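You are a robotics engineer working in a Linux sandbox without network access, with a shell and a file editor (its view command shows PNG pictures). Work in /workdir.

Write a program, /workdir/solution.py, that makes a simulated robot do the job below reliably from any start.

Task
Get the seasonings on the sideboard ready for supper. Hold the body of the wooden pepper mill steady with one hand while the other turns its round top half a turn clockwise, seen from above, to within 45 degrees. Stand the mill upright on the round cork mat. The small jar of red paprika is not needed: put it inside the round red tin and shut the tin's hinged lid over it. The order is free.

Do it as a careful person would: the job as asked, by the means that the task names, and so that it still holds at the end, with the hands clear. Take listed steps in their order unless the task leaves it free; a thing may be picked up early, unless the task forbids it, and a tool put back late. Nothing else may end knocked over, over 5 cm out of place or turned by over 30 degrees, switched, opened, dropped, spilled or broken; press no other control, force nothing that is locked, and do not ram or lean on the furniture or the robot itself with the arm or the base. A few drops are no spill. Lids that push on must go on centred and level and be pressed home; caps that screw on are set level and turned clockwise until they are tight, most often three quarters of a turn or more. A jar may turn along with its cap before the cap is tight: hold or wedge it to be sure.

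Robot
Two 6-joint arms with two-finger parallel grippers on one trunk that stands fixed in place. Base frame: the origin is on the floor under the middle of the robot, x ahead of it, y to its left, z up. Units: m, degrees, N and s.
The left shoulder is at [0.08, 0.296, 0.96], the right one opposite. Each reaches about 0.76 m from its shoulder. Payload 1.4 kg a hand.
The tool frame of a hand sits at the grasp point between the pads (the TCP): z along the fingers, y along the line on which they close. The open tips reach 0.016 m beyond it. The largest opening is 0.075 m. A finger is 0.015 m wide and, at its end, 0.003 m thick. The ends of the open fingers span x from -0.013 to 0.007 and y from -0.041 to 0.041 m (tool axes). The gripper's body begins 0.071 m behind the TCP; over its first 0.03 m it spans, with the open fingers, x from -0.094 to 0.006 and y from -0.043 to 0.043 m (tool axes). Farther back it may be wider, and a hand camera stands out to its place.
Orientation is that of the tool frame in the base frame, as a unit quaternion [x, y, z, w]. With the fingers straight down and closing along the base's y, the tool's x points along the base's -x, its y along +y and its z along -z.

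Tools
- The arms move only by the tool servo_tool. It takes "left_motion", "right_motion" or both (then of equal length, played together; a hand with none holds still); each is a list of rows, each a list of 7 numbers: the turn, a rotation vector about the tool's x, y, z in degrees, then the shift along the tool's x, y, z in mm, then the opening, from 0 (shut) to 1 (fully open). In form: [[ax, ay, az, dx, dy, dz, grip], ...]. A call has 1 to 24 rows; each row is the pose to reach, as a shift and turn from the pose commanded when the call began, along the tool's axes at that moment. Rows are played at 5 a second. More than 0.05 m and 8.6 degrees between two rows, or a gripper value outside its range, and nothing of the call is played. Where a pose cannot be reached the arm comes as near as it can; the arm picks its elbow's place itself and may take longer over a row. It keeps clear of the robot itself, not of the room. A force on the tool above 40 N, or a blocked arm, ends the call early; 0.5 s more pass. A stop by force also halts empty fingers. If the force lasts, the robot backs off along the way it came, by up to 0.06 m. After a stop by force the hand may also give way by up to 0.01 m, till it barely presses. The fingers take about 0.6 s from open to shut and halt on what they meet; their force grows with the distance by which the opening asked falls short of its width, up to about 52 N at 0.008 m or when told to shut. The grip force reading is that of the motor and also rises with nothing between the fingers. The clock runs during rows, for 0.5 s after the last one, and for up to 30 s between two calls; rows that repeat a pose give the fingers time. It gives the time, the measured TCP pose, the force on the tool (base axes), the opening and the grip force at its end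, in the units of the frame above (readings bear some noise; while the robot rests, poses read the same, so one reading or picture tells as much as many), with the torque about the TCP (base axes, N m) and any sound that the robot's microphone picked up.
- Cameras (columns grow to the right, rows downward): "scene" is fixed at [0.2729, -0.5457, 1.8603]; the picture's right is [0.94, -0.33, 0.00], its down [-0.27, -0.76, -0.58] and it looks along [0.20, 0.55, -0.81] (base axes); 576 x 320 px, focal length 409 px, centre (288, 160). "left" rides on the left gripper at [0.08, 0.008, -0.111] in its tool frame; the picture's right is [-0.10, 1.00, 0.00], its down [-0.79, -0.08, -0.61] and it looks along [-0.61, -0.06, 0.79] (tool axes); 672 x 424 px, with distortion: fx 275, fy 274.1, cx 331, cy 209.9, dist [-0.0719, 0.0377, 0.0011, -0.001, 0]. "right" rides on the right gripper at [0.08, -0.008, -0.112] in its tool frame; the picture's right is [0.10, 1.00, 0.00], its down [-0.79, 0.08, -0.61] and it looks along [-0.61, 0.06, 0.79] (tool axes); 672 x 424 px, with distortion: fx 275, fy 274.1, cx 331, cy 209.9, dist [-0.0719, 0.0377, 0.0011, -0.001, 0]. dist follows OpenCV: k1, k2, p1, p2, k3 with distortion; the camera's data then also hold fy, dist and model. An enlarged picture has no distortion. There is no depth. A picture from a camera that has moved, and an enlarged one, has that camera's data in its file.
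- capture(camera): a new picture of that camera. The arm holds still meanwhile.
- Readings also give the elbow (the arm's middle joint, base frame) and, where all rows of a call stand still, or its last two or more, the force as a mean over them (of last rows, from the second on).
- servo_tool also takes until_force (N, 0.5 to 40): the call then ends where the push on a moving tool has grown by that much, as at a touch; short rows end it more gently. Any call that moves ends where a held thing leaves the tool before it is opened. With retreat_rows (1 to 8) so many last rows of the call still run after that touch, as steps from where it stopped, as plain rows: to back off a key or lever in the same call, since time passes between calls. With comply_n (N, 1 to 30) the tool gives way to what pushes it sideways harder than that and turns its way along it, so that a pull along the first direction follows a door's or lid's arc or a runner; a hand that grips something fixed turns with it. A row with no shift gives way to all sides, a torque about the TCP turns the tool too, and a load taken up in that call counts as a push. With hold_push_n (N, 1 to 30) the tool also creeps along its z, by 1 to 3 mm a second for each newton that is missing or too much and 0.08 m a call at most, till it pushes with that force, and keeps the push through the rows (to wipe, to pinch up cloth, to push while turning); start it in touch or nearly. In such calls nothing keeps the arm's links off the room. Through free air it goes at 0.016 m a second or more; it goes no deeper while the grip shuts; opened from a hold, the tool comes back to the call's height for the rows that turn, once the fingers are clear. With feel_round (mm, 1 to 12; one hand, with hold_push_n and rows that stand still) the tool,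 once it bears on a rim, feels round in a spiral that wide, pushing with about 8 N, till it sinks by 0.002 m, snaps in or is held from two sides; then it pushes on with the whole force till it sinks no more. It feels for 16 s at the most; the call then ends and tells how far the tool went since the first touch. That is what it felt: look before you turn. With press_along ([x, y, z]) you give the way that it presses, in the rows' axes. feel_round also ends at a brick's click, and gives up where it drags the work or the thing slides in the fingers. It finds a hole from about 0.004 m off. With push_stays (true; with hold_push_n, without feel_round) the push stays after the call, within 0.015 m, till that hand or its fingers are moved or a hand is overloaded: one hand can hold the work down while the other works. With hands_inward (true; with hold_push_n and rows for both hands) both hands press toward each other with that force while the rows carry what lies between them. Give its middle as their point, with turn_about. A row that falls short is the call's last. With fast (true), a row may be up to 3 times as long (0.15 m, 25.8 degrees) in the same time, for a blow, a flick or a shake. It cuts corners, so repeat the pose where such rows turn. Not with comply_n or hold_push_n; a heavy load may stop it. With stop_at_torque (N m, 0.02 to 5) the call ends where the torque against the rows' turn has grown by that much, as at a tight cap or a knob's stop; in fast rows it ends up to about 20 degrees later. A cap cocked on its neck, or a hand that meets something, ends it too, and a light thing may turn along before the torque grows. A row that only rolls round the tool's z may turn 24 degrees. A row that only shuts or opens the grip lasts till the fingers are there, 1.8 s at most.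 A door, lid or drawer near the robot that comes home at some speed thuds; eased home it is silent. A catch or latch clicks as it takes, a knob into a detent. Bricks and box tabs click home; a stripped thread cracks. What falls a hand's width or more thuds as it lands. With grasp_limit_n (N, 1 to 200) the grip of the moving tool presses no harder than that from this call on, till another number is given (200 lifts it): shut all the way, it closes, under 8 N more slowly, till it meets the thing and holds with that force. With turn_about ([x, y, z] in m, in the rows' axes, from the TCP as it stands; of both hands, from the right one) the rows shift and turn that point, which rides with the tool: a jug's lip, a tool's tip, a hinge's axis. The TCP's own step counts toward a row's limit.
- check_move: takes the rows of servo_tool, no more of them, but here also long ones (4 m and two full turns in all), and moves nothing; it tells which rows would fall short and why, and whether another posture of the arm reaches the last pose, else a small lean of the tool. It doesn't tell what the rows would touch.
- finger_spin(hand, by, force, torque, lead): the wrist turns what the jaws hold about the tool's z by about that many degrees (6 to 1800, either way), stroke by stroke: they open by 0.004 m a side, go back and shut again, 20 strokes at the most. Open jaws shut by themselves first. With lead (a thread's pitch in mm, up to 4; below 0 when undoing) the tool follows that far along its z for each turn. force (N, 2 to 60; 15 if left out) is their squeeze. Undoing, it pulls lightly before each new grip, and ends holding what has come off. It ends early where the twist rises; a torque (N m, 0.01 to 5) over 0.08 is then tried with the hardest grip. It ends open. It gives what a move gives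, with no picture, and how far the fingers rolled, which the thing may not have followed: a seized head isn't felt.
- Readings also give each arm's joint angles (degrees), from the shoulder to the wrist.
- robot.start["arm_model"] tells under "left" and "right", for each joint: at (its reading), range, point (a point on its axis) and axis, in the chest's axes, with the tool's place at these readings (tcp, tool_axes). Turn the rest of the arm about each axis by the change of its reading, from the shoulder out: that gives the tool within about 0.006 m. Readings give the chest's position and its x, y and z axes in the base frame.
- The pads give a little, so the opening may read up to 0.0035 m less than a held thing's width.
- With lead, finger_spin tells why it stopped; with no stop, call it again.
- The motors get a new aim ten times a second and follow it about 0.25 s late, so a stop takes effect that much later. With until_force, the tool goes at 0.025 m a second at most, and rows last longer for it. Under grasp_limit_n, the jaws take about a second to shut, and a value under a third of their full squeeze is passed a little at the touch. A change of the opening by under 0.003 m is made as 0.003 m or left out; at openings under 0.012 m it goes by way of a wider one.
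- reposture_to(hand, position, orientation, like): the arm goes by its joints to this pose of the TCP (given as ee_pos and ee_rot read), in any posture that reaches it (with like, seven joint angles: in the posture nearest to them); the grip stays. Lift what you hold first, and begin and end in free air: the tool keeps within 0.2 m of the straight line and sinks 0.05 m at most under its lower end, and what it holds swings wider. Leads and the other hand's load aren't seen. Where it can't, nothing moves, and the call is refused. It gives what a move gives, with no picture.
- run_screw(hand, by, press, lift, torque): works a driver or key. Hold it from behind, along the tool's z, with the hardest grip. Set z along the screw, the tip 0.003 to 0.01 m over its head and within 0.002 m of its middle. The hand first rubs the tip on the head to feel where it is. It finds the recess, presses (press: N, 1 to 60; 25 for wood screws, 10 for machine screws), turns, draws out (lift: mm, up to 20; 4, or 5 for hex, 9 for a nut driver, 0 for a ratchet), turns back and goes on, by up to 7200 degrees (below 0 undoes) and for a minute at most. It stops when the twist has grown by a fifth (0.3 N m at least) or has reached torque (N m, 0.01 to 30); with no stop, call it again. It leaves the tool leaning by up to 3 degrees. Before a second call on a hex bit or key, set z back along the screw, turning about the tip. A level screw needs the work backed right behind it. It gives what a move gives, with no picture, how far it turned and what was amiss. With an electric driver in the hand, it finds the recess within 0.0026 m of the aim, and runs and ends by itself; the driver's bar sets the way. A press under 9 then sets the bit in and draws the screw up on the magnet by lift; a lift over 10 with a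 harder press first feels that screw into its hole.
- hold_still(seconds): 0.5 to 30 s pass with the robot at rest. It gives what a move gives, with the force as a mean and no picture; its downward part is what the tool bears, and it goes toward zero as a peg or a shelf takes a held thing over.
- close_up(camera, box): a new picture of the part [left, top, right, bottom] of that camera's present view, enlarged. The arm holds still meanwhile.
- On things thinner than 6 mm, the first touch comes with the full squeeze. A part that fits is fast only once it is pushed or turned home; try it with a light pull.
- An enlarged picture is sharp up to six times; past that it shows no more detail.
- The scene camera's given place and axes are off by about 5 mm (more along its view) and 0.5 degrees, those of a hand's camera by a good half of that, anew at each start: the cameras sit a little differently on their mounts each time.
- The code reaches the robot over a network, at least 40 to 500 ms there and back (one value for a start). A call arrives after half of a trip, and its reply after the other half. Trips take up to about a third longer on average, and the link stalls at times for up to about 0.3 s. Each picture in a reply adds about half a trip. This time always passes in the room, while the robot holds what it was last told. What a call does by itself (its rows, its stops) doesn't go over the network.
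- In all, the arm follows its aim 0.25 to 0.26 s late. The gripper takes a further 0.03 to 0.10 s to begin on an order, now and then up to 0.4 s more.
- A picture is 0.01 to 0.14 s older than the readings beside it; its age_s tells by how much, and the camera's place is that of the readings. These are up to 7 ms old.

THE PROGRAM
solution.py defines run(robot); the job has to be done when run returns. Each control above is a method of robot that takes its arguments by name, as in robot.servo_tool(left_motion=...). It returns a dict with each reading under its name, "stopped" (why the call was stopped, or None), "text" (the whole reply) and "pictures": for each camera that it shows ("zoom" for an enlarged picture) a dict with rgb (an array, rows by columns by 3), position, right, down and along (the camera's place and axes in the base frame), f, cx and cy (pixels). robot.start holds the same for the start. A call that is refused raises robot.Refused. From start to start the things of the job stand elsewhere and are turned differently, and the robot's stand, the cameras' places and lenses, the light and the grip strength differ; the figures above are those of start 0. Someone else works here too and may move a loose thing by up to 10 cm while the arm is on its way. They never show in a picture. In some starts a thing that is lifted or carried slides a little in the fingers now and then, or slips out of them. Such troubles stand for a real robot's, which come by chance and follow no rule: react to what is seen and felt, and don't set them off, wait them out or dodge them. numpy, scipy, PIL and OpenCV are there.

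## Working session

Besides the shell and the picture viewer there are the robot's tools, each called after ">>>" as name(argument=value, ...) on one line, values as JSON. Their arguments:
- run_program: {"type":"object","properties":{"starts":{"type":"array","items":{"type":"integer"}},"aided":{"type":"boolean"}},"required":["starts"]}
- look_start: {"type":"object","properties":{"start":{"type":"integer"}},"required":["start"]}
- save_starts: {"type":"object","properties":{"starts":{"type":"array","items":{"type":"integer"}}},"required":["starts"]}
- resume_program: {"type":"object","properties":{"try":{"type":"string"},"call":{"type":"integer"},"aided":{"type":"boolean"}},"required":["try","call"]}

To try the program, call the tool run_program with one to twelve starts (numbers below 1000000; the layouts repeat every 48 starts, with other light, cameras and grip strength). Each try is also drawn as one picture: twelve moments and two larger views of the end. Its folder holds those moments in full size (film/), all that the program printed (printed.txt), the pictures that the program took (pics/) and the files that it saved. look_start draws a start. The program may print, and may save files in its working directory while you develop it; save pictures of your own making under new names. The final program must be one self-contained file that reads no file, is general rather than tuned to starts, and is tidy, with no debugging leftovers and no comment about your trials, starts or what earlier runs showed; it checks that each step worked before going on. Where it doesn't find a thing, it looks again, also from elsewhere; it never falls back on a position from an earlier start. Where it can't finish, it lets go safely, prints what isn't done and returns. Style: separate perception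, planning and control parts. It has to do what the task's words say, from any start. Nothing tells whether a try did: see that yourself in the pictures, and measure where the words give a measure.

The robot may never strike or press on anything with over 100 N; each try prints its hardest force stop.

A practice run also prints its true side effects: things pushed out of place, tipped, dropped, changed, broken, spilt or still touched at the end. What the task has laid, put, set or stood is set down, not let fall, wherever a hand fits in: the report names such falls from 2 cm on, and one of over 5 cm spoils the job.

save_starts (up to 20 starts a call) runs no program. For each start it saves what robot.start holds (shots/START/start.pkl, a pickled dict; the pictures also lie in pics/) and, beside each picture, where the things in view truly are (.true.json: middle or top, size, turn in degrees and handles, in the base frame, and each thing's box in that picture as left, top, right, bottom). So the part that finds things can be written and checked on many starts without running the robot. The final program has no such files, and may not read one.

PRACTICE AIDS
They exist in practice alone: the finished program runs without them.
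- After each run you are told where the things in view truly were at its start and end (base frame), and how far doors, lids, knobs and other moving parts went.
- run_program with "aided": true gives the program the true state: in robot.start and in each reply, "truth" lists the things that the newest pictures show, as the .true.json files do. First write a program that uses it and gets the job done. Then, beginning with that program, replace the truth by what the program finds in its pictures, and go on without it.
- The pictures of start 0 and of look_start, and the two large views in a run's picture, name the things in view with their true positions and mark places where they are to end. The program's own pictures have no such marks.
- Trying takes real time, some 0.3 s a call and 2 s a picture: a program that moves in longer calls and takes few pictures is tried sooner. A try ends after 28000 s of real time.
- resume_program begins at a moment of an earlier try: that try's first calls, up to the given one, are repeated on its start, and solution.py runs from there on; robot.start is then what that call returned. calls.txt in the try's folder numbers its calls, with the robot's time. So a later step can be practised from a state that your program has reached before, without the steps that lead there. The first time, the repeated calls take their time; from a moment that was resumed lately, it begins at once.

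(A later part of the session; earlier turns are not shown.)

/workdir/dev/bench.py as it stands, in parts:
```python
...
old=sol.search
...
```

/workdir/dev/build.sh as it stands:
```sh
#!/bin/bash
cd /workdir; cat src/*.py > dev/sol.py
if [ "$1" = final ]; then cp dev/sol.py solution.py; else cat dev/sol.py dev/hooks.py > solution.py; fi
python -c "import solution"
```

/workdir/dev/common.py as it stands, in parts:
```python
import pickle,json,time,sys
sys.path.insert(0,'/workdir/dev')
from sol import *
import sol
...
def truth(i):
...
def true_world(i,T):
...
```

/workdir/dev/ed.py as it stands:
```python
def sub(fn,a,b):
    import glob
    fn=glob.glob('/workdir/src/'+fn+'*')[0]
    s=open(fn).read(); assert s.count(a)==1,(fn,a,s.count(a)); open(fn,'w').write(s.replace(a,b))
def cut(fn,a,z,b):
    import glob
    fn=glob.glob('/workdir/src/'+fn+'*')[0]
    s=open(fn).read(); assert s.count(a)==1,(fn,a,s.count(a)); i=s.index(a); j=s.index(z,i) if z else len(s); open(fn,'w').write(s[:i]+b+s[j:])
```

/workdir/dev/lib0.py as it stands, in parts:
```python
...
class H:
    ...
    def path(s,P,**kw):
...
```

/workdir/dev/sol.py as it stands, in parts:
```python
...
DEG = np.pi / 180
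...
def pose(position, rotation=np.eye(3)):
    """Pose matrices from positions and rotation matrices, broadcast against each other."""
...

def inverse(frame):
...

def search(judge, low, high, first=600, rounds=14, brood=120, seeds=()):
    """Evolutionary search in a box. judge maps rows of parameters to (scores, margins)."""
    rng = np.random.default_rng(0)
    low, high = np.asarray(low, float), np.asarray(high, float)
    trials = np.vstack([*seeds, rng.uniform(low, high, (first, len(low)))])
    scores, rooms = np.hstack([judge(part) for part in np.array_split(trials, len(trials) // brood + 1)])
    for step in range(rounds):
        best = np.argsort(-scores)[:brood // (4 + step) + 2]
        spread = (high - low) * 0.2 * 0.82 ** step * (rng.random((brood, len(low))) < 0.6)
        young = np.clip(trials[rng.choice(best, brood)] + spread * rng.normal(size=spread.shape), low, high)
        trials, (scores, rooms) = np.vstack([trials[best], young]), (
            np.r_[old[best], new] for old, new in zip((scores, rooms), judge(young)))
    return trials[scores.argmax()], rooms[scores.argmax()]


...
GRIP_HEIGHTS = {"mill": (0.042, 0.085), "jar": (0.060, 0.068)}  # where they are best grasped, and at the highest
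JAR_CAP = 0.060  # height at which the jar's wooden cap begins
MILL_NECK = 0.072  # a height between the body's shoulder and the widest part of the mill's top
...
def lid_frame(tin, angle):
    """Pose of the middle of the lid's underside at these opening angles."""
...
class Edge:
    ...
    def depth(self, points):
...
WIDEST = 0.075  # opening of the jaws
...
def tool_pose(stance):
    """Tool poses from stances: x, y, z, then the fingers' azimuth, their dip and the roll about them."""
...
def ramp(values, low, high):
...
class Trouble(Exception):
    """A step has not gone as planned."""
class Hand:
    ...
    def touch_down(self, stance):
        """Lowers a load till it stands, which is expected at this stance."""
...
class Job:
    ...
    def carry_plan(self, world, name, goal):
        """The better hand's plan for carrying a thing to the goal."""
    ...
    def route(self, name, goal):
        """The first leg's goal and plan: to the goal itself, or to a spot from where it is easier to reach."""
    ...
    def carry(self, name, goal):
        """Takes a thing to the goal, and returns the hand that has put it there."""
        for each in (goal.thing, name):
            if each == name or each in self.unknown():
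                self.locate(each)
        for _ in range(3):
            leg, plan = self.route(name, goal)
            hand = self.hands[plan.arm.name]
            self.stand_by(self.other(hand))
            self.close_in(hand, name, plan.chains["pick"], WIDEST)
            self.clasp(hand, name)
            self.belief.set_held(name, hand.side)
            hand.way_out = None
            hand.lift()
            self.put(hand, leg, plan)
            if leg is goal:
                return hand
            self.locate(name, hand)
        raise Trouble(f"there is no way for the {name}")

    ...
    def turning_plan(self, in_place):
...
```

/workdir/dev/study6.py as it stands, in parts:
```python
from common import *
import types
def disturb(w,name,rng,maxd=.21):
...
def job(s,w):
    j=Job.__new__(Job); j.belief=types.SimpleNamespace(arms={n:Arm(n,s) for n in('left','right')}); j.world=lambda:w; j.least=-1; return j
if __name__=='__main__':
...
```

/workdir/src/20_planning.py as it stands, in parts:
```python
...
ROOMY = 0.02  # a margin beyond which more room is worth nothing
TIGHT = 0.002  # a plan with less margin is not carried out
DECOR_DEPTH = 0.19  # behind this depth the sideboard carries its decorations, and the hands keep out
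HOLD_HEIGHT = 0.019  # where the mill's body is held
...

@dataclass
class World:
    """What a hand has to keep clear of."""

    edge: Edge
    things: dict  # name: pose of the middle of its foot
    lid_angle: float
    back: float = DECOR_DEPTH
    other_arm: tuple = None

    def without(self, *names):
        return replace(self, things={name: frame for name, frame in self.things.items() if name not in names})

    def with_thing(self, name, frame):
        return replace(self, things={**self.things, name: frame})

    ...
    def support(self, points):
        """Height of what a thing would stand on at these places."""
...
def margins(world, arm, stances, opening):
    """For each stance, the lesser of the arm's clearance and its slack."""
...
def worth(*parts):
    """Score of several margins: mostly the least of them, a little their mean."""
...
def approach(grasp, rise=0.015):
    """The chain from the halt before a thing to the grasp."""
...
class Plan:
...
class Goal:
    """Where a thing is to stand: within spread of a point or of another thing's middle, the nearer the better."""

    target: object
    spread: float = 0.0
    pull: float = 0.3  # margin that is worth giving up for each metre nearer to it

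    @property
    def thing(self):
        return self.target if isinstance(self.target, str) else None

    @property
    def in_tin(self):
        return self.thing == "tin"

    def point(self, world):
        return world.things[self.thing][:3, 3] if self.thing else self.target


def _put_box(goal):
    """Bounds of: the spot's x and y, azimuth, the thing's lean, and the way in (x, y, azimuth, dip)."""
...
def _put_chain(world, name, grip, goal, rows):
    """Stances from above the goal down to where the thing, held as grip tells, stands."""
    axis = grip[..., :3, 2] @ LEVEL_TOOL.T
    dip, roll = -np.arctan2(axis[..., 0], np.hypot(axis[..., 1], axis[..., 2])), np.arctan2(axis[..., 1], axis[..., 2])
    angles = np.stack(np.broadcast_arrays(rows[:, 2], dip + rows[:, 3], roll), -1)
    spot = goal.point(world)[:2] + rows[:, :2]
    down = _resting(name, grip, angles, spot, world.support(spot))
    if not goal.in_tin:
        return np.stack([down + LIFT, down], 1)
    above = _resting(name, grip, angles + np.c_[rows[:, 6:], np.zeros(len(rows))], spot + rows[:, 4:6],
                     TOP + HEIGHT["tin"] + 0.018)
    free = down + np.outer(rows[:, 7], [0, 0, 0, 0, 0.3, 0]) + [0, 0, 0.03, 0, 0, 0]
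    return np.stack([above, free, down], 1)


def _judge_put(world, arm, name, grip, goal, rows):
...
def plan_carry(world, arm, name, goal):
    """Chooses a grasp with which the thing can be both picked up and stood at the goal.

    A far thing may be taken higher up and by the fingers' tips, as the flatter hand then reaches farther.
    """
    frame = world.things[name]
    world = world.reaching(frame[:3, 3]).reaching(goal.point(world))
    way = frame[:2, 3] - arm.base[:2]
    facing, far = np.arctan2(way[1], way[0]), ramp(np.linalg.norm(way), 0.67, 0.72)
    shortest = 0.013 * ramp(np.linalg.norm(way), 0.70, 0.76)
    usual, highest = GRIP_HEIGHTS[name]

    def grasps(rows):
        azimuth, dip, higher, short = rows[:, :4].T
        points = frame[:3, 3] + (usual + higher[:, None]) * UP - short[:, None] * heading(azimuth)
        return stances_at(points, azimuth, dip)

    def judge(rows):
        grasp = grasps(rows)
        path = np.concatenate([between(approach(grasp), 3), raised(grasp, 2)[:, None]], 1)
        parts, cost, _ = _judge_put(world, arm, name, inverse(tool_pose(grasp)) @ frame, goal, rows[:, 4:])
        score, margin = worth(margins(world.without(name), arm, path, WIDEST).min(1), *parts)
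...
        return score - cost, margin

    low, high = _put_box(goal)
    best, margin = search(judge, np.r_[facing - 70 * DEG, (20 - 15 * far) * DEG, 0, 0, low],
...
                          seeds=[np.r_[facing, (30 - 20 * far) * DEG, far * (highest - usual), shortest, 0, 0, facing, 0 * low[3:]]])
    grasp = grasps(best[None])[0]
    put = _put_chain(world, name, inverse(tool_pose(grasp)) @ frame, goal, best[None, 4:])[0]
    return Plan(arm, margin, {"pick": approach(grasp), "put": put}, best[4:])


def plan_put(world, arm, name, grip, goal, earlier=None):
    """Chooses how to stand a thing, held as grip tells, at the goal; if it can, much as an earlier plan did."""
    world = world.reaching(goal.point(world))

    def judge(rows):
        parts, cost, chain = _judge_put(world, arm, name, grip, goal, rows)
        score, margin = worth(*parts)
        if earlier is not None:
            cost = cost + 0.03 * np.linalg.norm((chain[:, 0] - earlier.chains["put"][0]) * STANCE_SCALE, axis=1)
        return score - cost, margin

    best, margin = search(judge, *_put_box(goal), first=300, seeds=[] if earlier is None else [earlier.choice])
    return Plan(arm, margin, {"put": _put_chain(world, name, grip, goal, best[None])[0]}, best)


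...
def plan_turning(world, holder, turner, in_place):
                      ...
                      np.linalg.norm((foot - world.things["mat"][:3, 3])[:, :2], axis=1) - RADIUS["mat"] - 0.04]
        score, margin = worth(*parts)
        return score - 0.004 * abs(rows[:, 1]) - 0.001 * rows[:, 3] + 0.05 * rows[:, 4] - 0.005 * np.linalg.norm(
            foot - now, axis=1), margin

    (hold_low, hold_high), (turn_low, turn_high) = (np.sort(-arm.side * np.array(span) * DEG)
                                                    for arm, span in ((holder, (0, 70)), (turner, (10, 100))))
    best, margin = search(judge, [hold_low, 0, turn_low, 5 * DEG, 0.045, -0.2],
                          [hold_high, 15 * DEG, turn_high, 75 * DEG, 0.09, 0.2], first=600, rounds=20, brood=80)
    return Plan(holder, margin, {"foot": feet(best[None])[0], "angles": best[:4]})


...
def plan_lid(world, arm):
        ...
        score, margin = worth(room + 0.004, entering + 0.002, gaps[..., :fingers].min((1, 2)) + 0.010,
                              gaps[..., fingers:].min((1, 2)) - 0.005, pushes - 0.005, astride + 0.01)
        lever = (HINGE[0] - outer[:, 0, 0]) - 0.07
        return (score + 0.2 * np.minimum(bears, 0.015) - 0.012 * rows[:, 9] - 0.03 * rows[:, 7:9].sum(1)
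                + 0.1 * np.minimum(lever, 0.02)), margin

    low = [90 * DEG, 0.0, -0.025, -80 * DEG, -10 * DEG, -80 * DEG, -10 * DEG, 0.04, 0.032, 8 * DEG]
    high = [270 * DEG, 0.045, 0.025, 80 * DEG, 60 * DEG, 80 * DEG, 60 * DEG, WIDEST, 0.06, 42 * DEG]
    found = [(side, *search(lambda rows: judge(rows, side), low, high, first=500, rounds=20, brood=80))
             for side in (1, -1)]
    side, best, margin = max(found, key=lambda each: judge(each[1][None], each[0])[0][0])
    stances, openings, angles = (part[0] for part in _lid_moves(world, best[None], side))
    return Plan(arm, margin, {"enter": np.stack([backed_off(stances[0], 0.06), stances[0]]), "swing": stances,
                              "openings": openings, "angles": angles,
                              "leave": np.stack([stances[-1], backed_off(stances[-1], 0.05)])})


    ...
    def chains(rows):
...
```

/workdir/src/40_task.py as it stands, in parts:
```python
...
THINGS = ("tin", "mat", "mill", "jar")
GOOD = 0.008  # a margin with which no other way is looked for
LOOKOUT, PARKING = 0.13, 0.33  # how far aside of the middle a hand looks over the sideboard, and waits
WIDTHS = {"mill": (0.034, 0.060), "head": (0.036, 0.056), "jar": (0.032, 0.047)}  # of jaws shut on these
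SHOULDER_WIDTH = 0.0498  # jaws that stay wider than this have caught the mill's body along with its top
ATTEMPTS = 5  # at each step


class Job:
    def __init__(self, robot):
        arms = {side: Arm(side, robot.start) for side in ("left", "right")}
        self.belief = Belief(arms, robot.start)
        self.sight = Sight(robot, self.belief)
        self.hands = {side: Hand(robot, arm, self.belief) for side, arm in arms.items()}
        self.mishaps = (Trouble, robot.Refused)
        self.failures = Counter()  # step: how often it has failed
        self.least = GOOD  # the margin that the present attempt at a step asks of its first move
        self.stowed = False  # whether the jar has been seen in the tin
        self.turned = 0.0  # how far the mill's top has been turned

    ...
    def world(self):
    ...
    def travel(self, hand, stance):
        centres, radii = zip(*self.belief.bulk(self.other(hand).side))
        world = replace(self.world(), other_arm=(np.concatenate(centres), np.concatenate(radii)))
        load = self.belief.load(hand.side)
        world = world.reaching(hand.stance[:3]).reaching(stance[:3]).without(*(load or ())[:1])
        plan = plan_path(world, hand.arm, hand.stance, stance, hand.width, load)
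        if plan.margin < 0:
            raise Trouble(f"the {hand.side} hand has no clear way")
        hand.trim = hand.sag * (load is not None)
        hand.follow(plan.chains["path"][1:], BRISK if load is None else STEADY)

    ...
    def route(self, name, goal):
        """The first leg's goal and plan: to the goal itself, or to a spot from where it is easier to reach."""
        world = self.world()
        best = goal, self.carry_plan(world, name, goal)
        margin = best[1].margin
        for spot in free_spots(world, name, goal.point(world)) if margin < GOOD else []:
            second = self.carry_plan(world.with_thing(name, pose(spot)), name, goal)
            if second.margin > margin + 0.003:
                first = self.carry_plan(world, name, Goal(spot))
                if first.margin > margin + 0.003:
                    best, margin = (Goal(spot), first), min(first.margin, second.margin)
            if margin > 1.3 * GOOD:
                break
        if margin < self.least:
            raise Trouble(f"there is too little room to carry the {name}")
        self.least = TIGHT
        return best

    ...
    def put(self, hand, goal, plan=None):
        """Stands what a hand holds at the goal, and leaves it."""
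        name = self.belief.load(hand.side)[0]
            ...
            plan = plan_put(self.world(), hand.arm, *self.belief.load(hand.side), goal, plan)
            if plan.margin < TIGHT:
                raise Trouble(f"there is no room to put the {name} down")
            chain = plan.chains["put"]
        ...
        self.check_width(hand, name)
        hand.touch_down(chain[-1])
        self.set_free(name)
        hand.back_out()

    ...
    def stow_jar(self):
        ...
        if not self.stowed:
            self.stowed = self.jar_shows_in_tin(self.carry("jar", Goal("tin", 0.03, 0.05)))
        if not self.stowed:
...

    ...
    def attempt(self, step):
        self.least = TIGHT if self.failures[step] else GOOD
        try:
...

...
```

```bash
cd /workdir; export OMP_NUM_THREADS=1 OPENBLAS_NUM_THREADS=1; cat > /tmp/e.py <<'E'
import sys; sys.path.insert(0,'/workdir/dev')
from ed import *
cut('00','def search(',None,'''def search(judge, low, high, first=600, rounds=14, brood=120, seeds=(), enough=-np.inf):
    """Evolutionary search in a box. judge maps rows of parameters to (scores, margins).

    The search begins anew a few times while the best margin is not far below zero, but not enough.
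    """
    rng, found = np.random.default_rng(0), []
    low, high = np.asarray(low, float), np.asarray(high, float)
    for _ in range(4):
        trials = np.vstack([*(() if found else seeds), rng.uniform(low, high, (first, len(low)))])
        scores, rooms = np.hstack([judge(part) for part in np.array_split(trials, len(trials) // brood + 1)])
        for step in range(rounds):
            best = np.argsort(-scores)[:brood // (4 + step) + 2]
            spread = (high - low) * 0.2 * 0.82 ** step * (rng.random((brood, len(low))) < 0.6)
            young = np.clip(trials[rng.choice(best, brood)] + spread * rng.normal(size=spread.shape), low, high)
            trials, (scores, rooms) = np.vstack([trials[best], young]), (
                np.r_[old[best], new] for old, new in zip((scores, rooms), judge(young)))
        found.append((scores.max(), trials[scores.argmax()], rooms[scores.argmax()]))
        _, choice, margin = max(found, key=lambda each: each[0])
        if not -0.012 < margin < enough:
            break
    return choice, margin


''')
sub('20','''TIGHT = 0.002  # a plan with less margin is not carried out
''','''GOOD = 0.008  # a margin with which no other way is looked for
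TIGHT = 0.002  # a margin that will just do
''')
sub('40','''GOOD = 0.008  # a margin with which no other way is looked for
''','')
sub('20','''    pull: float = 0.3  # margin that is worth giving up for each metre nearer to it
''','''    pull: float = 0.3  # margin that is worth giving up for each metre nearer to it
    fall: float = 0.0  # how far above the floor it is let go, where the hand does not fit in any deeper
''')
sub('20','''spot, world.support(spot))
''','''spot, world.support(spot) + goal.fall)
''')
sub('20','''    facing, far = np.arctan2(way[1], way[0]), ramp(np.linalg.norm(way), 0.67, 0.72)
    shortest = 0.013 * ramp(np.linalg.norm(way), 0.70, 0.76)
    usual, highest = GRIP_HEIGHTS[name]
''','''    facing = np.arctan2(way[1], way[0])
    reach = max(np.linalg.norm(way), np.linalg.norm((goal.point(world) - arm.base)[:2]) + 0.11 * goal.in_tin)
    usual, highest = GRIP_HEIGHTS[name]
    far, shortest = ramp(reach, 0.67, 0.72), 0.013 * ramp(reach, 0.70, 0.76)
''')
sub('20','''    best, margin = search(judge, np.r_[facing - 70 * DEG, (20 - 15 * far) * DEG, 0, 0, low],
                          np.r_[facing + 70 * DEG, 55 * DEG, far * (highest - usual), shortest, high], rounds=20,
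                          seeds=[np.r_[facing, (30 - 20 * far) * DEG, far * (highest - usual), shortest, 0, 0, facing, 0 * low[3:]]])
''','''    low = np.r_[facing - 70 * DEG, (20 - 15 * far) * DEG, 0, 0, low]
    high = np.r_[facing + 70 * DEG, 55 * DEG, far * (highest - usual), shortest, high]
    straight = np.r_[facing, (30 - 20 * far) * DEG, high[2:4], 0, 0, facing, np.zeros(5)]
    best, margin = search(judge, low, high, rounds=20, seeds=[straight], enough=GOOD)
''')
sub('20','''    best, margin = search(judge, *_put_box(goal), first=300, seeds=[] if earlier is None else [earlier.choice])
''','''    seeds = [] if earlier is None else [earlier.choice]
    best, margin = search(judge, *_put_box(goal), first=300, seeds=seeds, enough=GOOD / 2 if seeds else GOOD)
''')
sub('20','''0.09, 0.2], first=600, rounds=20, brood=80)''','''0.09, 0.2], rounds=20, brood=80, enough=GOOD)''')
sub('20','''first=500, rounds=20, brood=80))''','''rounds=20, brood=80, enough=GOOD))''')
# leeways
sub('40','''ATTEMPTS = 5  # at each step

''','''

@dataclass
class Leeway:
    """What an attempt at a step puts up with."""

    first: float  # the margin that it asks before it begins
    later: float  # the margin that it asks once it is under way
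    fall: float = 0.0  # how far the jar may fall in the tin


LEEWAYS = [Leeway(GOOD, TIGHT), Leeway(TIGHT, TIGHT), Leeway(TIGHT, 0.0, 0.012), Leeway(0.0, -0.001, 0.012),
           Leeway(0.0, -0.002, 0.035), Leeway(-0.003, -0.004, 0.035)]

''')
sub('40','''        self.least = GOOD  # the margin that the present attempt at a step asks of its first move
''','''        self.leeway = LEEWAYS[0]
''')
sub('40','''        if plan.margin < 0:
''','''        if plan.margin < min(self.leeway.later, 0):
''')
sub('40','''        if margin < self.least:
            raise Trouble(f"there is too little room to carry the {name}")
        self.least = TIGHT
''','''        if margin < self.leeway.first:
            raise Trouble(f"there is too little room to carry the {name}")
        self.leeway = replace(self.leeway, first=self.leeway.later)
''')
sub('40','''            if plan.margin < TIGHT:
''','''            if plan.margin < self.leeway.later:
''')
sub('40','''        hand.touch_down(chain[-1])
''','''        if not goal.fall:
            hand.touch_down(chain[-1])
''')
sub('40','Goal("tin", 0.03, 0.05)','Goal("tin", 0.03, 0.05, self.leeway.fall)')
s=open('/workdir/src/40_task.py').read()
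s=s.replace('self.least = TIGHT if self.failures[step] else GOOD','self.leeway = LEEWAYS[self.failures[step]]').replace('self.least','self.leeway.first').replace('ATTEMPTS','len(LEEWAYS)')
open('/workdir/src/40_task.py','w').write(s)
E
python /tmp/e.py; dev/build.sh; sed -i 's/j.least=-1/j.leeway=Leeway(-1,-1)/; s/goal=Goal(.tin.,.03,.05)/goal=Goal("tin",.03,.05,float(os.environ.get("FALL",0)))/; s/^import types/import types,os/' dev/study6.py; cd dev; (python study6.py 0 13 24 28 41 31 26 12 40 > /tmp/a.txt &  FALL=.012 python study6.py 0 13 24 28 41 22 44 > /tmp/b.txt; wait); cat /tmp/a.txt; echo; cat /tmp/b.txt
```

```text
13 tin(705,-334) d175 yaw   87 | jar r   6.0 | lid [20.] 
24 tin(693,-293) d163 yaw -148 | jar r   7.9 | lid [20.] 
28 tin(674,-316) d194 yaw -178 | jar r  -0.9 | lid [  7.8 -25.5] BAD
41 tin(640,-285) d160 yaw  173 | jar r   3.4 | lid [20.] 
31 tin(695,-237) d165 yaw   75 | jar r   8.4 | lid [20.] 
26 tin(640,-242) d160 yaw  155 | jar r   7.2 | lid [20.] 
12 tin(586,-132) d106 yaw  166 | jar r   8.2 | lid [20.] 
40 tin(615,-208) d85 yaw   12 | jar r  16.0 | lid [2.7 1.9] BAD

13 tin(705,-334) d175 yaw   87 | jar r  13.9 | lid [20.] 
24 tin(693,-293) d163 yaw -148 | jar r  11.2 | lid [20.] 
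28 tin(674,-316) d194 yaw -178 | jar r   4.1 | lid [  7.8 -25.5] 
41 tin(640,-285) d160 yaw  173 | jar r   7.0 | lid [20.] 
22 tin(469,-136) d89 yaw  -40 | jar l  -2.8 | lid [20.] BAD
44 tin(542,-191) d62 yaw  -58 | jar r   0.7 | lid [20.] BAD
```

```bash
cd /workdir; export OMP_NUM_THREADS=1 OPENBLAS_NUM_THREADS=1; cat > /tmp/e.py <<'E'
import sys; sys.path.insert(0,'/workdir/dev')
from ed import *
sub('05','''JAR_CAP =''','''GRIP_WIDTH = {"mill": 0.051, "jar": 0.041}
JAR_CAP =''')
sub('20','''        parts, cost, _ = _judge_put(world, arm, name, inverse(tool_pose(grasp)) @ frame, goal, rows[:, 4:])
        score, margin = worth(margins(world.without(name), arm, path, WIDEST).min(1), *parts)
        cost += 0.002 * abs(rows[:, 0] - facing) + 0.001 * abs(rows[:, 0] - rows[:, 6]) + rows[:, 2:4] @ [0.1, 0.2]
''','''        parts, cost, _ = _judge_put(world, arm, name, inverse(tool_pose(grasp)) @ frame, goal, rows[:, 5:])
        score, margin = worth(margins(world.without(name), arm, path, WIDEST - rows[:, 4:5]).min(1), *parts)
        cost += 0.002 * abs(rows[:, 0] - facing) + 0.001 * abs(rows[:, 0] - rows[:, 7]) + rows[:, 2:5] @ [0.1, 0.2, 0.25]
''')
sub('20','''    low = np.r_[facing - 70 * DEG, (20 - 15 * far) * DEG, 0, 0, low]
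    high = np.r_[facing + 70 * DEG, 55 * DEG, far * (highest - usual), shortest, high]
    straight = np.r_[facing, (30 - 20 * far) * DEG, high[2:4], 0, 0, facing, np.zeros(5)]
''','''    low = np.r_[facing - 70 * DEG, (20 - 15 * far) * DEG, 0, 0, 0, low]
    high = np.r_[facing + 70 * DEG, 55 * DEG, far * (highest - usual), shortest, WIDEST - GRIP_WIDTH[name] - 0.016, high]
    straight = np.r_[facing, (30 - 20 * far) * DEG, high[2:4], 0, 0, 0, facing, np.zeros(5)]
''')
sub('20','''goal, best[None, 4:])[0]
    return Plan(arm, margin, {"pick": approach(grasp), "put": put}, best[4:])''','''goal, best[None, 5:])[0]
    return Plan(arm, margin, {"pick": approach(grasp), "opening": WIDEST - best[4], "put": put}, best[5:])''')
sub('40','plan.chains["pick"], WIDEST)','plan.chains["pick"], plan.chains["opening"])')
E
python /tmp/e.py; dev/build.sh; cat > dev/study8.py <<'E'
from study6 import *
def chain(s,w,name,goal):
    j=job(s,w); leg,p=j.route(name,goal); m=p.margin
    if leg is not goal: m=min(m,j.carry_plan(w.with_thing(name,pose(leg.target)),name,goal).margin)
    return m*1e3,'%s%5.1f%s o%.0f'%(p.arm.name[0],m*1e3,'R' if leg is not goal else ' ',p.chains['opening']*1e3)
what=sys.argv[1]
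for i in map(int,sys.argv[3:]):
    s,T=truth(i); w0=true_world(i,T); rng=np.random.default_rng(i+100*int(sys.argv[2])); t=time.time()
    w=disturb(w0,what,rng,.29 if what!='mat' else .17); f=w.things[what]
    o='%2d %s(%.0f,%.0f) d%.0f'%(i,what,*f[:2,3]*1e3,w.edge.depth(f[:3,3])*1e3); M=[]
    if what=='jar':
        m,x=chain(s,w,'jar',Goal('tin',.03,.05)); o+=' jar '+x
        if m<8: m,x=chain(s,w.without('mill'),'jar',Goal('tin',.03,.05)); o+=' w/o mill '+x
        M.append(m)
    else:
        w=w.without('jar').with_thing('lid',lid_frame(w.things['tin'],0.)); w.lid_angle=0.
        j=job(s,w); j.belief.place=lambda n:w.things[n][:3,3]
        p=j.turning_plan(True)
        if p.margin<GOOD:
            p=j.turning_plan(False); m,x=chain(s,w,'mill',Goal(p.chains['foot'])); o+=' fetch '+x; M.append(m)
        o+=' turn %.1f'%(p.margin*1e3); M.append(p.margin*1e3)
        m,x=chain(s,w.with_thing('mill',pose(p.chains['foot'])),'mill',Goal('mat',.02)); o+=' mat '+x; M.append(m)
    print(o,'%.0fs'%(time.time()-t),'BAD' if min(M)<3 else '',flush=True)
E
cd dev; (python study8.py jar 0 $(seq 0 47) > /tmp/a.txt &  python study8.py mill 0 $(seq 0 47) > /tmp/b.txt; wait); awk '/BAD|w\/o/' /tmp/a.txt; echo; awk '/BAD| [0-7]\.[0-9]/' /tmp/b.txt; wc -l /tmp/a.txt /tmp/b.txt
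```

```text
Still running in the background as job /tmp/bash_jobs.1000/b671ae26b22d (pid 4886).
```

```bash
awk '/BAD|w\/o/' /tmp/a.txt; echo; awk '/BAD| [0-7]\.[0-9]/' /tmp/b.txt; wc -l /tmp/a.txt /tmp/b.txt
```

```text
 7 jar(759,-63) d229 jar r  2.4  o75 w/o mill r  2.4  o75 117s BAD
11 jar(593,-116) d63 jar r  6.2  o71 w/o mill r  6.2  o71 214s 
19 jar(712,66) d232 jar l  1.7R o58 w/o mill l 10.5  o68 137s 
26 jar(506,95) d26 jar r  3.1  o75 w/o mill r  2.8  o72 110s BAD
41 jar(616,-104) d136 jar l  5.7R o75 w/o mill l  5.9R o75 175s 

31 mill(801,35) d271 fetch l-10.5  o75 turn 10.9 mat l 20.0  o75 43s BAD
  43 /tmp/a.txt
  48 /tmp/b.txt
  91 total
```

```bash
cd /workdir; kill -- -$(cat /tmp/bash_jobs.1000/b671ae26b22d/pid) 2>/dev/null; dev/build.sh; echo ok
```

```text
ok
```

>>> run_program(starts=[193,214,229,230,232,218,220,216,227,235,204,209])

```text
start 193: the program ran to its end; ended at 328 s after 168 calls; force stops 0; side effects: none; picture: runs/021_start193/film.png
truly, at the start (base frame, m): pepper mill middle [0.675, 0.242, 0.963], turned -142.0 degrees; pepper mill top middle [0.675, 0.242, 1.013], turned to -0.0 degrees (shut 0.0, open 360.0); cork trivet middle [0.586, 0.51, 0.937], turned -95.0 degrees; paprika jar middle [0.556, 0.055, 0.967], turned -160.0 degrees; empty biscuits caddy middle [0.546, -0.222, 0.98], turned -88.0 degrees; empty biscuits caddy lid middle [0.643, -0.218, 1.101], turned to 105.0 degrees (shut 0.0, open 105.0); wine cooler dial middle [0.515, 0.507, 0.812], turned to 70.0 degrees (shut 0.0, open 140.0)
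truly, at the end (base frame, m): pepper mill middle [0.587, 0.534, 0.977], turned -141.0 degrees; pepper mill top middle [0.587, 0.534, 1.027], turned to 174.1 degrees (shut 0.0, open 360.0); cork trivet middle [0.59, 0.532, 0.937], turned -94.0 degrees; paprika jar middle [0.578, -0.267, 0.973], turned 167.0 degrees; empty biscuits caddy middle [0.574, -0.268, 0.98], turned -75.0 degrees; empty biscuits caddy lid middle [0.573, -0.268, 1.036], turned to -0.0 degrees (shut 0.0, open 105.0); wine cooler dial middle [0.515, 0.507, 0.812], turned to 70.0 degrees (shut 0.0, open 140.0); bunch of twigs middle [0.768, 0.219, 1.172], turned -89.0 degrees
truly, parts that move: pepper mill top turns from 0 (shut) to 360 (open) degrees: -0 at the start, -0.1 to 174.3 on the way, 174.1 at the end; empty biscuits caddy lid turns from 0 (shut) to 105 (open) degrees: 105 at the start, -0 to 105 on the way, -0 at the end; wine cooler dial turns from 0 (shut) to 140 (open) degrees: 70 at the start, 70 to 70 on the way, 70 at the end; radio volume dial turns from 0 (shut) to 140 (open) degrees: 0 at the start, 0 to 0 on the way, 0 at the end
Done.

start 214: the program ran to its end; ended at 274 s after 136 calls; force stops 0; side effects: none; picture: runs/021_start214/film.png
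truly, at the start (base frame, m): pepper mill middle [0.482, 0.036, 0.963], turned 145.0 degrees; pepper mill top middle [0.482, 0.036, 1.013], turned to 0.0 degrees (shut 0.0, open 360.0); cork trivet middle [0.466, 0.315, 0.937], turned 174.0 degrees; paprika jar middle [0.57, -0.014, 0.967], turned -143.0 degrees; empty biscuits caddy middle [0.459, -0.191, 0.98], turned -109.0 degrees; empty biscuits caddy lid middle [0.55, -0.223, 1.101], turned to 104.1 degrees (shut 0.0, open 105.0); wine cooler dial middle [0.415, 0.457, 0.812], turned to 70.0 degrees (shut 0.0, open 140.0); flared glass vase middle [0.65, -0.14, 1.03], turned -90.0 degrees
truly, at the end (base frame, m): pepper mill middle [0.464, 0.314, 0.977], turned 146.0 degrees; pepper mill top middle [0.464, 0.314, 1.027], turned to 177.0 degrees (shut 0.0, open 360.0); cork trivet middle [0.466, 0.315, 0.937], turned 174.0 degrees; empty biscuits caddy middle [0.459, -0.191, 0.98], turned -109.0 degrees; empty biscuits caddy lid middle [0.458, -0.191, 1.036], turned to -0.0 degrees (shut 0.0, open 105.0); wine cooler dial middle [0.415, 0.457, 0.812], turned to 70.0 degrees (shut 0.0, open 140.0); flared glass vase middle [0.65, -0.14, 1.03], turned -90.0 degrees; radio volume dial middle [0.665, 0.502, 1.045], turned to 0.0 degrees (shut 0.0, open 140.0)
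truly, parts that move: pepper mill top turns from 0 (shut) to 360 (open) degrees: 0 at the start, -0.1 to 177 on the way, 177 at the end; empty biscuits caddy lid turns from 0 (shut) to 105 (open) degrees: 104.1 at the start, -0 to 104.1 on the way, -0 at the end; wine cooler dial turns from 0 (shut) to 140 (open) degrees: 70 at the start, 70 to 70 on the way, 70 at the end; radio volume dial turns from 0 (shut) to 140 (open) degrees: 0 at the start, 0 to 0 on the way, 0 at the end
Done.

start 229: the program ran to its end; ended at 268 s after 137 calls; force stops 0; side effects: none; picture: runs/021_start229/film.png
truly, at the start (base frame, m): pepper mill middle [0.519, 0.036, 0.963], turned -166.0 degrees; pepper mill top middle [0.519, 0.036, 1.013], turned to -0.0 degrees (shut 0.0, open 360.0); cork trivet middle [0.577, 0.226, 0.937], turned -55.0 degrees; paprika jar middle [0.503, -0.056, 0.967], turned -17.0 degrees; empty biscuits caddy middle [0.547, -0.248, 0.98], turned -95.0 degrees; empty biscuits caddy lid middle [0.644, -0.256, 1.101], turned to 105.0 degrees (shut 0.0, open 105.0)
truly, at the end (base frame, m): pepper mill middle [0.575, 0.225, 0.977], turned -165.0 degrees; pepper mill top middle [0.575, 0.225, 1.027], turned to 175.9 degrees (shut 0.0, open 360.0); cork trivet middle [0.577, 0.226, 0.937], turned -55.0 degrees; empty biscuits caddy middle [0.547, -0.248, 0.98], turned -95.0 degrees; empty biscuits caddy lid middle [0.546, -0.248, 1.036], turned to -0.0 degrees (shut 0.0, open 105.0); wine cooler dial middle [0.515, 0.457, 0.812], turned to 70.0 degrees (shut 0.0, open 140.0); radio volume dial middle [0.765, 0.502, 1.045], turned to 0.0 degrees (shut 0.0, open 140.0); flared glass vase middle [0.75, -0.14, 1.03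], turned -90.0 degrees
truly, parts that move: pepper mill top turns from 0 (shut) to 360 (open) degrees: -0 at the start, -0 to 175.9 on the way, 175.9 at the end; empty biscuits caddy lid turns from 0 (shut) to 105 (open) degrees: 105 at the start, -0 to 105 on the way, -0 at the end; radio volume dial turns from 0 (shut) to 140 (open) degrees: 0 at the start, 0 to 0 on the way, 0 at the end; wine cooler dial turns from 0 (shut) to 140 (open) degrees: 70 at the start, 70 to 70 on the way, 70 at the end
Done.

start 230: the program ran to its end; ended at 252 s after 137 calls; force stops 0; side effects: none; picture: runs/021_start230/film.png
truly, at the start (base frame, m): pepper mill middle [0.613, 0.151, 0.963], turned 71.0 degrees; pepper mill top middle [0.613, 0.151, 1.013], turned to -0.0 degrees (shut 0.0, open 360.0); cork trivet middle [0.641, 0.363, 0.937], turned -16.0 degrees; paprika jar middle [0.606, -0.001, 0.967], turned -159.0 degrees; empty biscuits caddy middle [0.594, -0.26, 0.98], turned -110.0 degrees; empty biscuits caddy lid middle [0.685, -0.294, 1.101], turned to 105.0 degrees (shut 0.0, open 105.0); wine cooler dial middle [0.565, 0.457, 0.812], turned to 70.0 degrees (shut 0.0, open 140.0)
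truly, at the end (base frame, m): pepper mill middle [0.639, 0.361, 0.977], turned 71.0 degrees; pepper mill top middle [0.639, 0.361, 1.027], turned to 170.1 degrees (shut 0.0, open 360.0); cork trivet middle [0.641, 0.363, 0.937], turned -16.0 degrees; empty biscuits caddy middle [0.594, -0.26, 0.98], turned -110.0 degrees; empty biscuits caddy lid middle [0.594, -0.26, 1.036], turned to -0.0 degrees (shut 0.0, open 105.0); wine cooler dial middle [0.565, 0.457, 0.812], turned to 70.0 degrees (shut 0.0, open 140.0); radio volume dial middle [0.815, 0.502, 1.045], turned to 0.0 degrees (shut 0.0, open 140.0); flared glass vase middle [0.8, -0.14, 1.03], turned -90.0 degrees
truly, parts that move: pepper mill top turns from 0 (shut) to 360 (open) degrees: -0 at the start, -1.1 to 170.1 on the way, 170.1 at the end; empty biscuits caddy lid turns from 0 (shut) to 105 (open) degrees: 105 at the start, -0 to 105 on the way, -0 at the end; wine cooler dial turns from 0 (shut) to 140 (open) degrees: 70 at the start, 70 to 70 on the way, 70 at the end; radio volume dial turns from 0 (shut) to 140 (open) degrees: 0 at the start, 0 to 0 on the way, 0 at the end
Done.

start 232: the program ran to its end; ended at 308 s after 176 calls; force stops 0; side effects: none; picture: runs/021_start232/film.png
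truly, at the start (base frame, m): pepper mill middle [0.662, 0.052, 0.963], turned -61.0 degrees; pepper mill top middle [0.662, 0.052, 1.013], turned to 0.0 degrees (shut 0.0, open 360.0); cork trivet middle [0.62, 0.485, 0.937], turned -18.0 degrees; paprika jar middle [0.561, 0.013, 0.967], turned 112.0 degrees; empty biscuits caddy middle [0.604, -0.128, 0.98], turned -100.0 degrees; empty biscuits caddy lid middle [0.7, -0.145, 1.101], turned to 105.0 degrees (shut 0.0, open 105.0); wine cooler dial middle [0.565, 0.507, 0.812], turned to 70.0 degrees (shut 0.0, open 140.0)
truly, at the end (base frame, m): pepper mill middle [0.625, 0.479, 0.977], turned -73.0 degrees; pepper mill top middle [0.625, 0.479, 1.027], turned to 170.4 degrees (shut 0.0, open 360.0); cork trivet middle [0.62, 0.485, 0.937], turned -18.0 degrees; empty biscuits caddy middle [0.604, -0.128, 0.98], turned -100.0 degrees; empty biscuits caddy lid middle [0.604, -0.128, 1.036], turned to -0.0 degrees (shut 0.0, open 105.0); wine cooler dial middle [0.565, 0.507, 0.812], turned to 70.0 degrees (shut 0.0, open 140.0); bunch of twigs middle [0.818, 0.219, 1.172], turned -89.0 degrees
truly, parts that move: pepper mill top turns from 0 (shut) to 360 (open) degrees: 0 at the start, -1.4 to 170.4 on the way, 170.4 at the end; empty biscuits caddy lid turns from 0 (shut) to 105 (open) degrees: 105 at the start, -0 to 105 on the way, -0 at the end; wine cooler dial turns from 0 (shut) to 140 (open) degrees: 70 at the start, 70 to 70 on the way, 70 at the end; radio volume dial turns from 0 (shut) to 140 (open) degrees: 0 at the start, 0 to 0 on the way, 0 at the end
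Done.

start 218: the program ran to its end; ended at 396 s after 145 calls; force stops 0; side effects: none; picture: runs/021_start218/film.png
truly, at the start (base frame, m): pepper mill middle [0.577, 0.137, 0.963], turned -108.0 degrees; pepper mill top middle [0.577, 0.137, 1.013], turned to 0.0 degrees (shut 0.0, open 360.0); cork trivet middle [0.549, 0.328, 0.937], turned -95.0 degrees; paprika jar middle [0.511, 0.031, 0.967], turned 93.0 degrees; empty biscuits caddy middle [0.645, -0.306, 0.98], turned 87.0 degrees; empty biscuits caddy lid middle [0.548, -0.301, 1.101], turned to 105.0 degrees (shut 0.0, open 105.0); flared glass vase middle [0.75, -0.14, 1.03], turned -90.0 degrees
truly, at the end (base frame, m): pepper mill middle [0.544, 0.327, 0.977], turned -111.0 degrees; pepper mill top middle [0.544, 0.327, 1.027], turned to 174.8 degrees (shut 0.0, open 360.0); cork trivet middle [0.549, 0.328, 0.937], turned -95.0 degrees; paprika jar middle [0.622, -0.319, 0.957], turned 168.0 degrees; empty biscuits caddy middle [0.633, -0.307, 0.98], turned 85.0 degrees; empty biscuits caddy lid middle [0.634, -0.307, 1.036], turned to -0.0 degrees (shut 0.0, open 105.0); wine cooler dial middle [0.515, 0.457, 0.812], turned to 70.0 degrees (shut 0.0, open 140.0); flared glass vase middle [0.75, -0.14, 1.03], turned -90.0 degrees; radio volume dial middle [0.765, 0.502, 1.045], turned to 0.0 degrees (shut 0.0, open 140.0)
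truly, parts that move: pepper mill top turns from 0 (shut) to 360 (open) degrees: 0 at the start, -0.5 to 174.8 on the way, 174.8 at the end; empty biscuits caddy lid turns from 0 (shut) to 105 (open) degrees: 105 at the start, -0 to 105 on the way, -0 at the end; radio volume dial turns from 0 (shut) to 140 (open) degrees: 0 at the start, 0 to 0 on the way, 0 at the end; wine cooler dial turns from 0 (shut) to 140 (open) degrees: 70 at the start, 70 to 70 on the way, 70 at the end
stow_jar: there is too little room to carry the jar
stow_jar: there is too little room to carry the jar
stow_jar: the jar does not show in the tin
Done.

start 220: the program ran to its end; ended at 314 s after 155 calls; force stops 0; side effects: none; picture: runs/021_start220/film.png
truly, at the start (base frame, m): pepper mill middle [0.597, -0.037, 0.963], turned -34.0 degrees; pepper mill top middle [0.597, -0.037, 1.013], turned to 0.0 degrees (shut 0.0, open 360.0); cork trivet middle [0.592, 0.262, 0.937], turned 178.0 degrees; paprika jar middle [0.585, -0.121, 0.967], turned 129.0 degrees; empty biscuits caddy middle [0.585, -0.308, 0.98], turned 79.0 degrees; empty biscuits caddy lid middle [0.489, -0.29, 1.101], turned to 105.0 degrees (shut 0.0, open 105.0); wine cooler dial middle [0.515, 0.457, 0.812], turned to 70.0 degrees (shut 0.0, open 140.0); radio volume dial middle [0.765, 0.502, 1.045], turned to 0.0 degrees (shut 0.0, open 140.0)
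truly, at the end (base frame, m): pepper mill middle [0.589, 0.261, 0.977], turned -35.0 degrees; pepper mill top middle [0.589, 0.261, 1.027], turned to 176.4 degrees (shut 0.0, open 360.0); cork trivet middle [0.592, 0.262, 0.937], turned 178.0 degrees; empty biscuits caddy middle [0.584, -0.309, 0.98], turned 78.0 degrees; empty biscuits caddy lid middle [0.585, -0.309, 1.036], turned to -0.0 degrees (shut 0.0, open 105.0); wine cooler dial middle [0.515, 0.457, 0.812], turned to 70.0 degrees (shut 0.0, open 140.0); flared glass vase middle [0.75, -0.14, 1.03], turned -90.0 degrees; radio volume dial middle [0.765, 0.502, 1.045], turned to 0.0 degrees (shut 0.0, open 140.0)
truly, parts that move: pepper mill top turns from 0 (shut) to 360 (open) degrees: 0 at the start, 0 to 176.4 on the way, 176.4 at the end; empty biscuits caddy lid turns from 0 (shut) to 105 (open) degrees: 105 at the start, -0 to 105 on the way, -0 at the end; wine cooler dial turns from 0 (shut) to 140 (open) degrees: 70 at the start, 70 to 70 on the way, 70 at the end; radio volume dial turns from 0 (shut) to 140 (open) degrees: 0 at the start, 0 to 0 on the way, 0 at the end
Done.

start 216: the program ran to its end; ended at 329 s after 172 calls; force stops 0; side effects: none; picture: runs/021_start216/film.png
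truly, at the start (base frame, m): pepper mill middle [0.692, 0.121, 0.963], turned 117.0 degrees; pepper mill top middle [0.692, 0.121, 1.013], turned to -0.0 degrees (shut 0.0, open 360.0); cork trivet middle [0.622, 0.297, 0.937], turned -103.0 degrees; paprika jar middle [0.656, -0.083, 0.967], turned 138.0 degrees; empty biscuits caddy middle [0.618, -0.345, 0.98], turned 110.0 degrees; empty biscuits caddy lid middle [0.527, -0.379, 1.101], turned to 105.0 degrees (shut 0.0, open 105.0)
truly, at the end (base frame, m): pepper mill middle [0.618, 0.296, 0.977], turned 118.0 degrees; pepper mill top middle [0.618, 0.296, 1.027], turned to 171.7 degrees (shut 0.0, open 360.0); cork trivet middle [0.622, 0.297, 0.937], turned -103.0 degrees; paprika jar middle [0.633, -0.352, 0.973], turned 82.0 degrees; empty biscuits caddy middle [0.618, -0.345, 0.98], turned 111.0 degrees; empty biscuits caddy lid middle [0.618, -0.345, 1.036], turned to -0.0 degrees (shut 0.0, open 105.0); wine cooler dial middle [0.565, 0.407, 0.812], turned to 70.0 degrees (shut 0.0, open 140.0); flared glass vase middle [0.8, -0.19, 1.03], turned -90.0 degrees; radio volume dial middle [0.815, 0.452, 1.045], turned to 0.0 degrees (shut 0.0, open 140.0)
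truly, parts that move: pepper mill top turns from 0 (shut) to 360 (open) degrees: -0 at the start, -0.8 to 171.7 on the way, 171.7 at the end; empty biscuits caddy lid turns from 0 (shut) to 105 (open) degrees: 105 at the start, -0 to 105 on the way, -0 at the end; radio volume dial turns from 0 (shut) to 140 (open) degrees: 0 at the start, 0 to 0 on the way, 0 at the end; wine cooler dial turns from 0 (shut) to 140 (open) degrees: 70 at the start, 70 to 70 on the way, 70 at the end
Done.

start 227: the program ran to its end; ended at 262 s after 135 calls; force stops 0; side effects: none; picture: runs/021_start227/film.png
truly, at the start (base frame, m): pepper mill middle [0.525, 0.044, 0.963], turned -10.0 degrees; pepper mill top middle [0.525, 0.044, 1.013], turned to -0.0 degrees (shut 0.0, open 360.0); cork trivet middle [0.561, 0.235, 0.937], turned 98.0 degrees; paprika jar middle [0.503, -0.154, 0.967], turned -122.0 degrees; empty biscuits caddy middle [0.617, -0.358, 0.98], turned -176.0 degrees; empty biscuits caddy lid middle [0.624, -0.455, 1.101], turned to 105.0 degrees (shut 0.0, open 105.0); flared glass vase middle [0.75, -0.19, 1.03], turned -90.0 degrees
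truly, at the end (base frame, m): pepper mill middle [0.557, 0.234, 0.977], turned -10.0 degrees; pepper mill top middle [0.557, 0.234, 1.027], turned to 174.3 degrees (shut 0.0, open 360.0); cork trivet middle [0.561, 0.235, 0.937], turned 98.0 degrees; empty biscuits caddy middle [0.617, -0.358, 0.98], turned -176.0 degrees; empty biscuits caddy lid middle [0.617, -0.357, 1.036], turned to -0.0 degrees (shut 0.0, open 105.0); wine cooler dial middle [0.515, 0.407, 0.812], turned to 70.0 degrees (shut 0.0, open 140.0); flared glass vase middle [0.75, -0.19, 1.03], turned -90.0 degrees; radio volume dial middle [0.765, 0.452, 1.045], turned to 0.0 degrees (shut 0.0, open 140.0)
truly, parts that move: pepper mill top turns from 0 (shut) to 360 (open) degrees: -0 at the start, -0.8 to 174.3 on the way, 174.3 at the end; empty biscuits caddy lid turns from 0 (shut) to 105 (open) degrees: 105 at the start, -0 to 105 on the way, -0 at the end; radio volume dial turns from 0 (shut) to 140 (open) degrees: 0 at the start, 0 to 0 on the way, 0 at the end; wine cooler dial turns from 0 (shut) to 140 (open) degrees: 70 at the start, 70 to 70 on the way, 70 at the end
Done.

start 235: the program ran to its end; ended at 605 s after 315 calls; force stops 0; side effects: none; picture: runs/021_start235/film.png
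truly, at the start (base frame, m): pepper mill middle [0.65, 0.123, 0.963], turned 39.0 degrees; pepper mill top middle [0.65, 0.123, 1.013], turned to -0.0 degrees (shut 0.0, open 360.0); cork trivet middle [0.579, 0.347, 0.937], turned -151.0 degrees; paprika jar middle [0.56, -0.187, 0.967], turned -66.0 degrees; empty biscuits caddy middle [0.594, -0.305, 0.98], turned 0.0 degrees; empty biscuits caddy lid middle [0.594, -0.208, 1.101], turned to 105.0 degrees (shut 0.0, open 105.0)
truly, at the end (base frame, m): pepper mill middle [0.575, 0.345, 0.977], turned 43.0 degrees; pepper mill top middle [0.575, 0.345, 1.027], turned to 175.1 degrees (shut 0.0, open 360.0); cork trivet middle [0.579, 0.347, 0.937], turned -151.0 degrees; paprika jar middle [0.618, -0.318, 0.973], turned -44.0 degrees; empty biscuits caddy middle [0.594, -0.305, 0.98], turned 0.0 degrees; empty biscuits caddy lid middle [0.594, -0.208, 1.101], turned to 105.0 degrees (shut 0.0, open 105.0); wine cooler dial middle [0.515, 0.457, 0.812], turned to 70.0 degrees (shut 0.0, open 140.0); flared glass vase middle [0.75, -0.14, 1.03], turned -90.0 degrees; radio volume dial middle [0.765, 0.502, 1.045], turned to 0.0 degrees (shut 0.0, open 140.0)
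truly, parts that move: pepper mill top turns from 0 (shut) to 360 (open) degrees: -0 at the start, -0.1 to 175.1 on the way, 175.1 at the end; empty biscuits caddy lid turns from 0 (shut) to 105 (open) degrees: 105 at the start, 105 to 105 on the way, 105 at the end; radio volume dial turns from 0 (shut) to 140 (open) degrees: 0 at the start, 0 to 0 on the way, 0 at the end; wine cooler dial turns from 0 (shut) to 140 (open) degrees: 70 at the start, 70 to 70 on the way, 70 at the end
stow_jar: the jar does not show in the tin
stow_jar: the jar is not to be seen
stow_jar: the jar is not to be seen
stow_jar: the jar is not to be seen
stow_jar: the jar is not to be seen
stow_jar: the jar is not to be seen
Not done: stow jar, shut lid

start 204: the program ran to its end; ended at 458 s after 184 calls; force stops 0; side effects: none; picture: runs/021_start204/film.png
truly, at the start (base frame, m): pepper mill middle [0.601, 0.208, 0.963], turned 152.0 degrees; pepper mill top middle [0.601, 0.208, 1.013], turned to 0.0 degrees (shut 0.0, open 360.0); cork trivet middle [0.571, 0.36, 0.937], turned 88.0 degrees; paprika jar middle [0.658, 0.104, 0.967], turned -177.0 degrees; empty biscuits caddy middle [0.541, -0.148, 0.98], turned 92.0 degrees; empty biscuits caddy lid middle [0.444, -0.151, 1.101], turned to 105.0 degrees (shut 0.0, open 105.0); wine cooler dial middle [0.515, 0.557, 0.812], turned to 70.0 degrees (shut 0.0, open 140.0)
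truly, at the end (base frame, m): pepper mill middle [0.568, 0.358, 0.977], turned 154.0 degrees; pepper mill top middle [0.568, 0.358, 1.027], turned to 175.7 degrees (shut 0.0, open 360.0); cork trivet middle [0.571, 0.36, 0.937], turned 88.0 degrees; empty biscuits caddy middle [0.541, -0.148, 0.98], turned 92.0 degrees; empty biscuits caddy lid middle [0.541, -0.148, 1.036], turned to -0.0 degrees (shut 0.0, open 105.0); wine cooler dial middle [0.515, 0.557, 0.812], turned to 70.0 degrees (shut 0.0, open 140.0); bunch of twigs middle [0.768, 0.269, 1.172], turned -89.0 degrees
truly, parts that move: pepper mill top turns from 0 (shut) to 360 (open) degrees: 0 at the start, 0 to 175.7 on the way, 175.7 at the end; empty biscuits caddy lid turns from 0 (shut) to 105 (open) degrees: 105 at the start, -0 to 105 on the way, -0 at the end; wine cooler dial turns from 0 (shut) to 140 (open) degrees: 70 at the start, 70 to 70 on the way, 70 at the end; radio volume dial turns from 0 (shut) to 140 (open) degrees: 0 at the start, 0 to 0 on the way, 0 at the end
Done.

start 209: the program ran to its end; ended at 344 s after 166 calls; force stops 0; side effects: cork trivet was pushed out of place; picture: runs/021_start209/film.png
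truly, at the start (base frame, m): pepper mill middle [0.517, 0.127, 0.963], turned -30.0 degrees; pepper mill top middle [0.517, 0.127, 1.013], turned to 0.0 degrees (shut 0.0, open 360.0); cork trivet middle [0.488, 0.382, 0.937], turned 78.0 degrees; paprika jar middle [0.549, 0.014, 0.967], turned 163.0 degrees; empty biscuits caddy middle [0.459, -0.196, 0.98], turned 154.0 degrees; empty biscuits caddy lid middle [0.416, -0.283, 1.101], turned to 105.0 degrees (shut 0.0, open 105.0); wine cooler dial middle [0.415, 0.457, 0.812], turned to 70.0 degrees (shut 0.0, open 140.0); flared glass vase middle [0.65, -0.14, 1.03], turned -90.0 degrees; wire bottle carrier middle [0.72, 0.175, 1.104], turned -90.0 degrees
truly, at the end (base frame, m): pepper mill middle [0.5, 0.483, 0.977], turned -30.0 degrees; pepper mill top middle [0.5, 0.483, 1.027], turned to 191.1 degrees (shut 0.0, open 360.0); cork trivet middle [0.505, 0.482, 0.937], turned 79.0 degrees; empty biscuits caddy middle [0.497, -0.248, 0.98], turned 140.0 degrees; empty biscuits caddy lid middle [0.498, -0.248, 1.036], turned to -0.0 degrees (shut 0.0, open 105.0); wine cooler dial middle [0.415, 0.457, 0.812], turned to 70.0 degrees (shut 0.0, open 140.0); flared glass vase middle [0.65, -0.14, 1.03], turned -90.0 degrees; radio volume dial middle [0.665, 0.502, 1.045], turned to 0.0 degrees (shut 0.0, open 140.0)
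truly, parts that move: pepper mill top turns from 0 (shut) to 360 (open) degrees: 0 at the start, 0 to 191.1 on the way, 191.1 at the end; empty biscuits caddy lid turns from 0 (shut) to 105 (open) degrees: 105 at the start, -0 to 105 on the way, -0 at the end; wine cooler dial turns from 0 (shut) to 140 (open) degrees: 70 at the start, 70 to 70 on the way, 70 at the end; radio volume dial turns from 0 (shut) to 140 (open) degrees: 0 at the start, 0 to 0 on the way, 0 at the end
Done.
```

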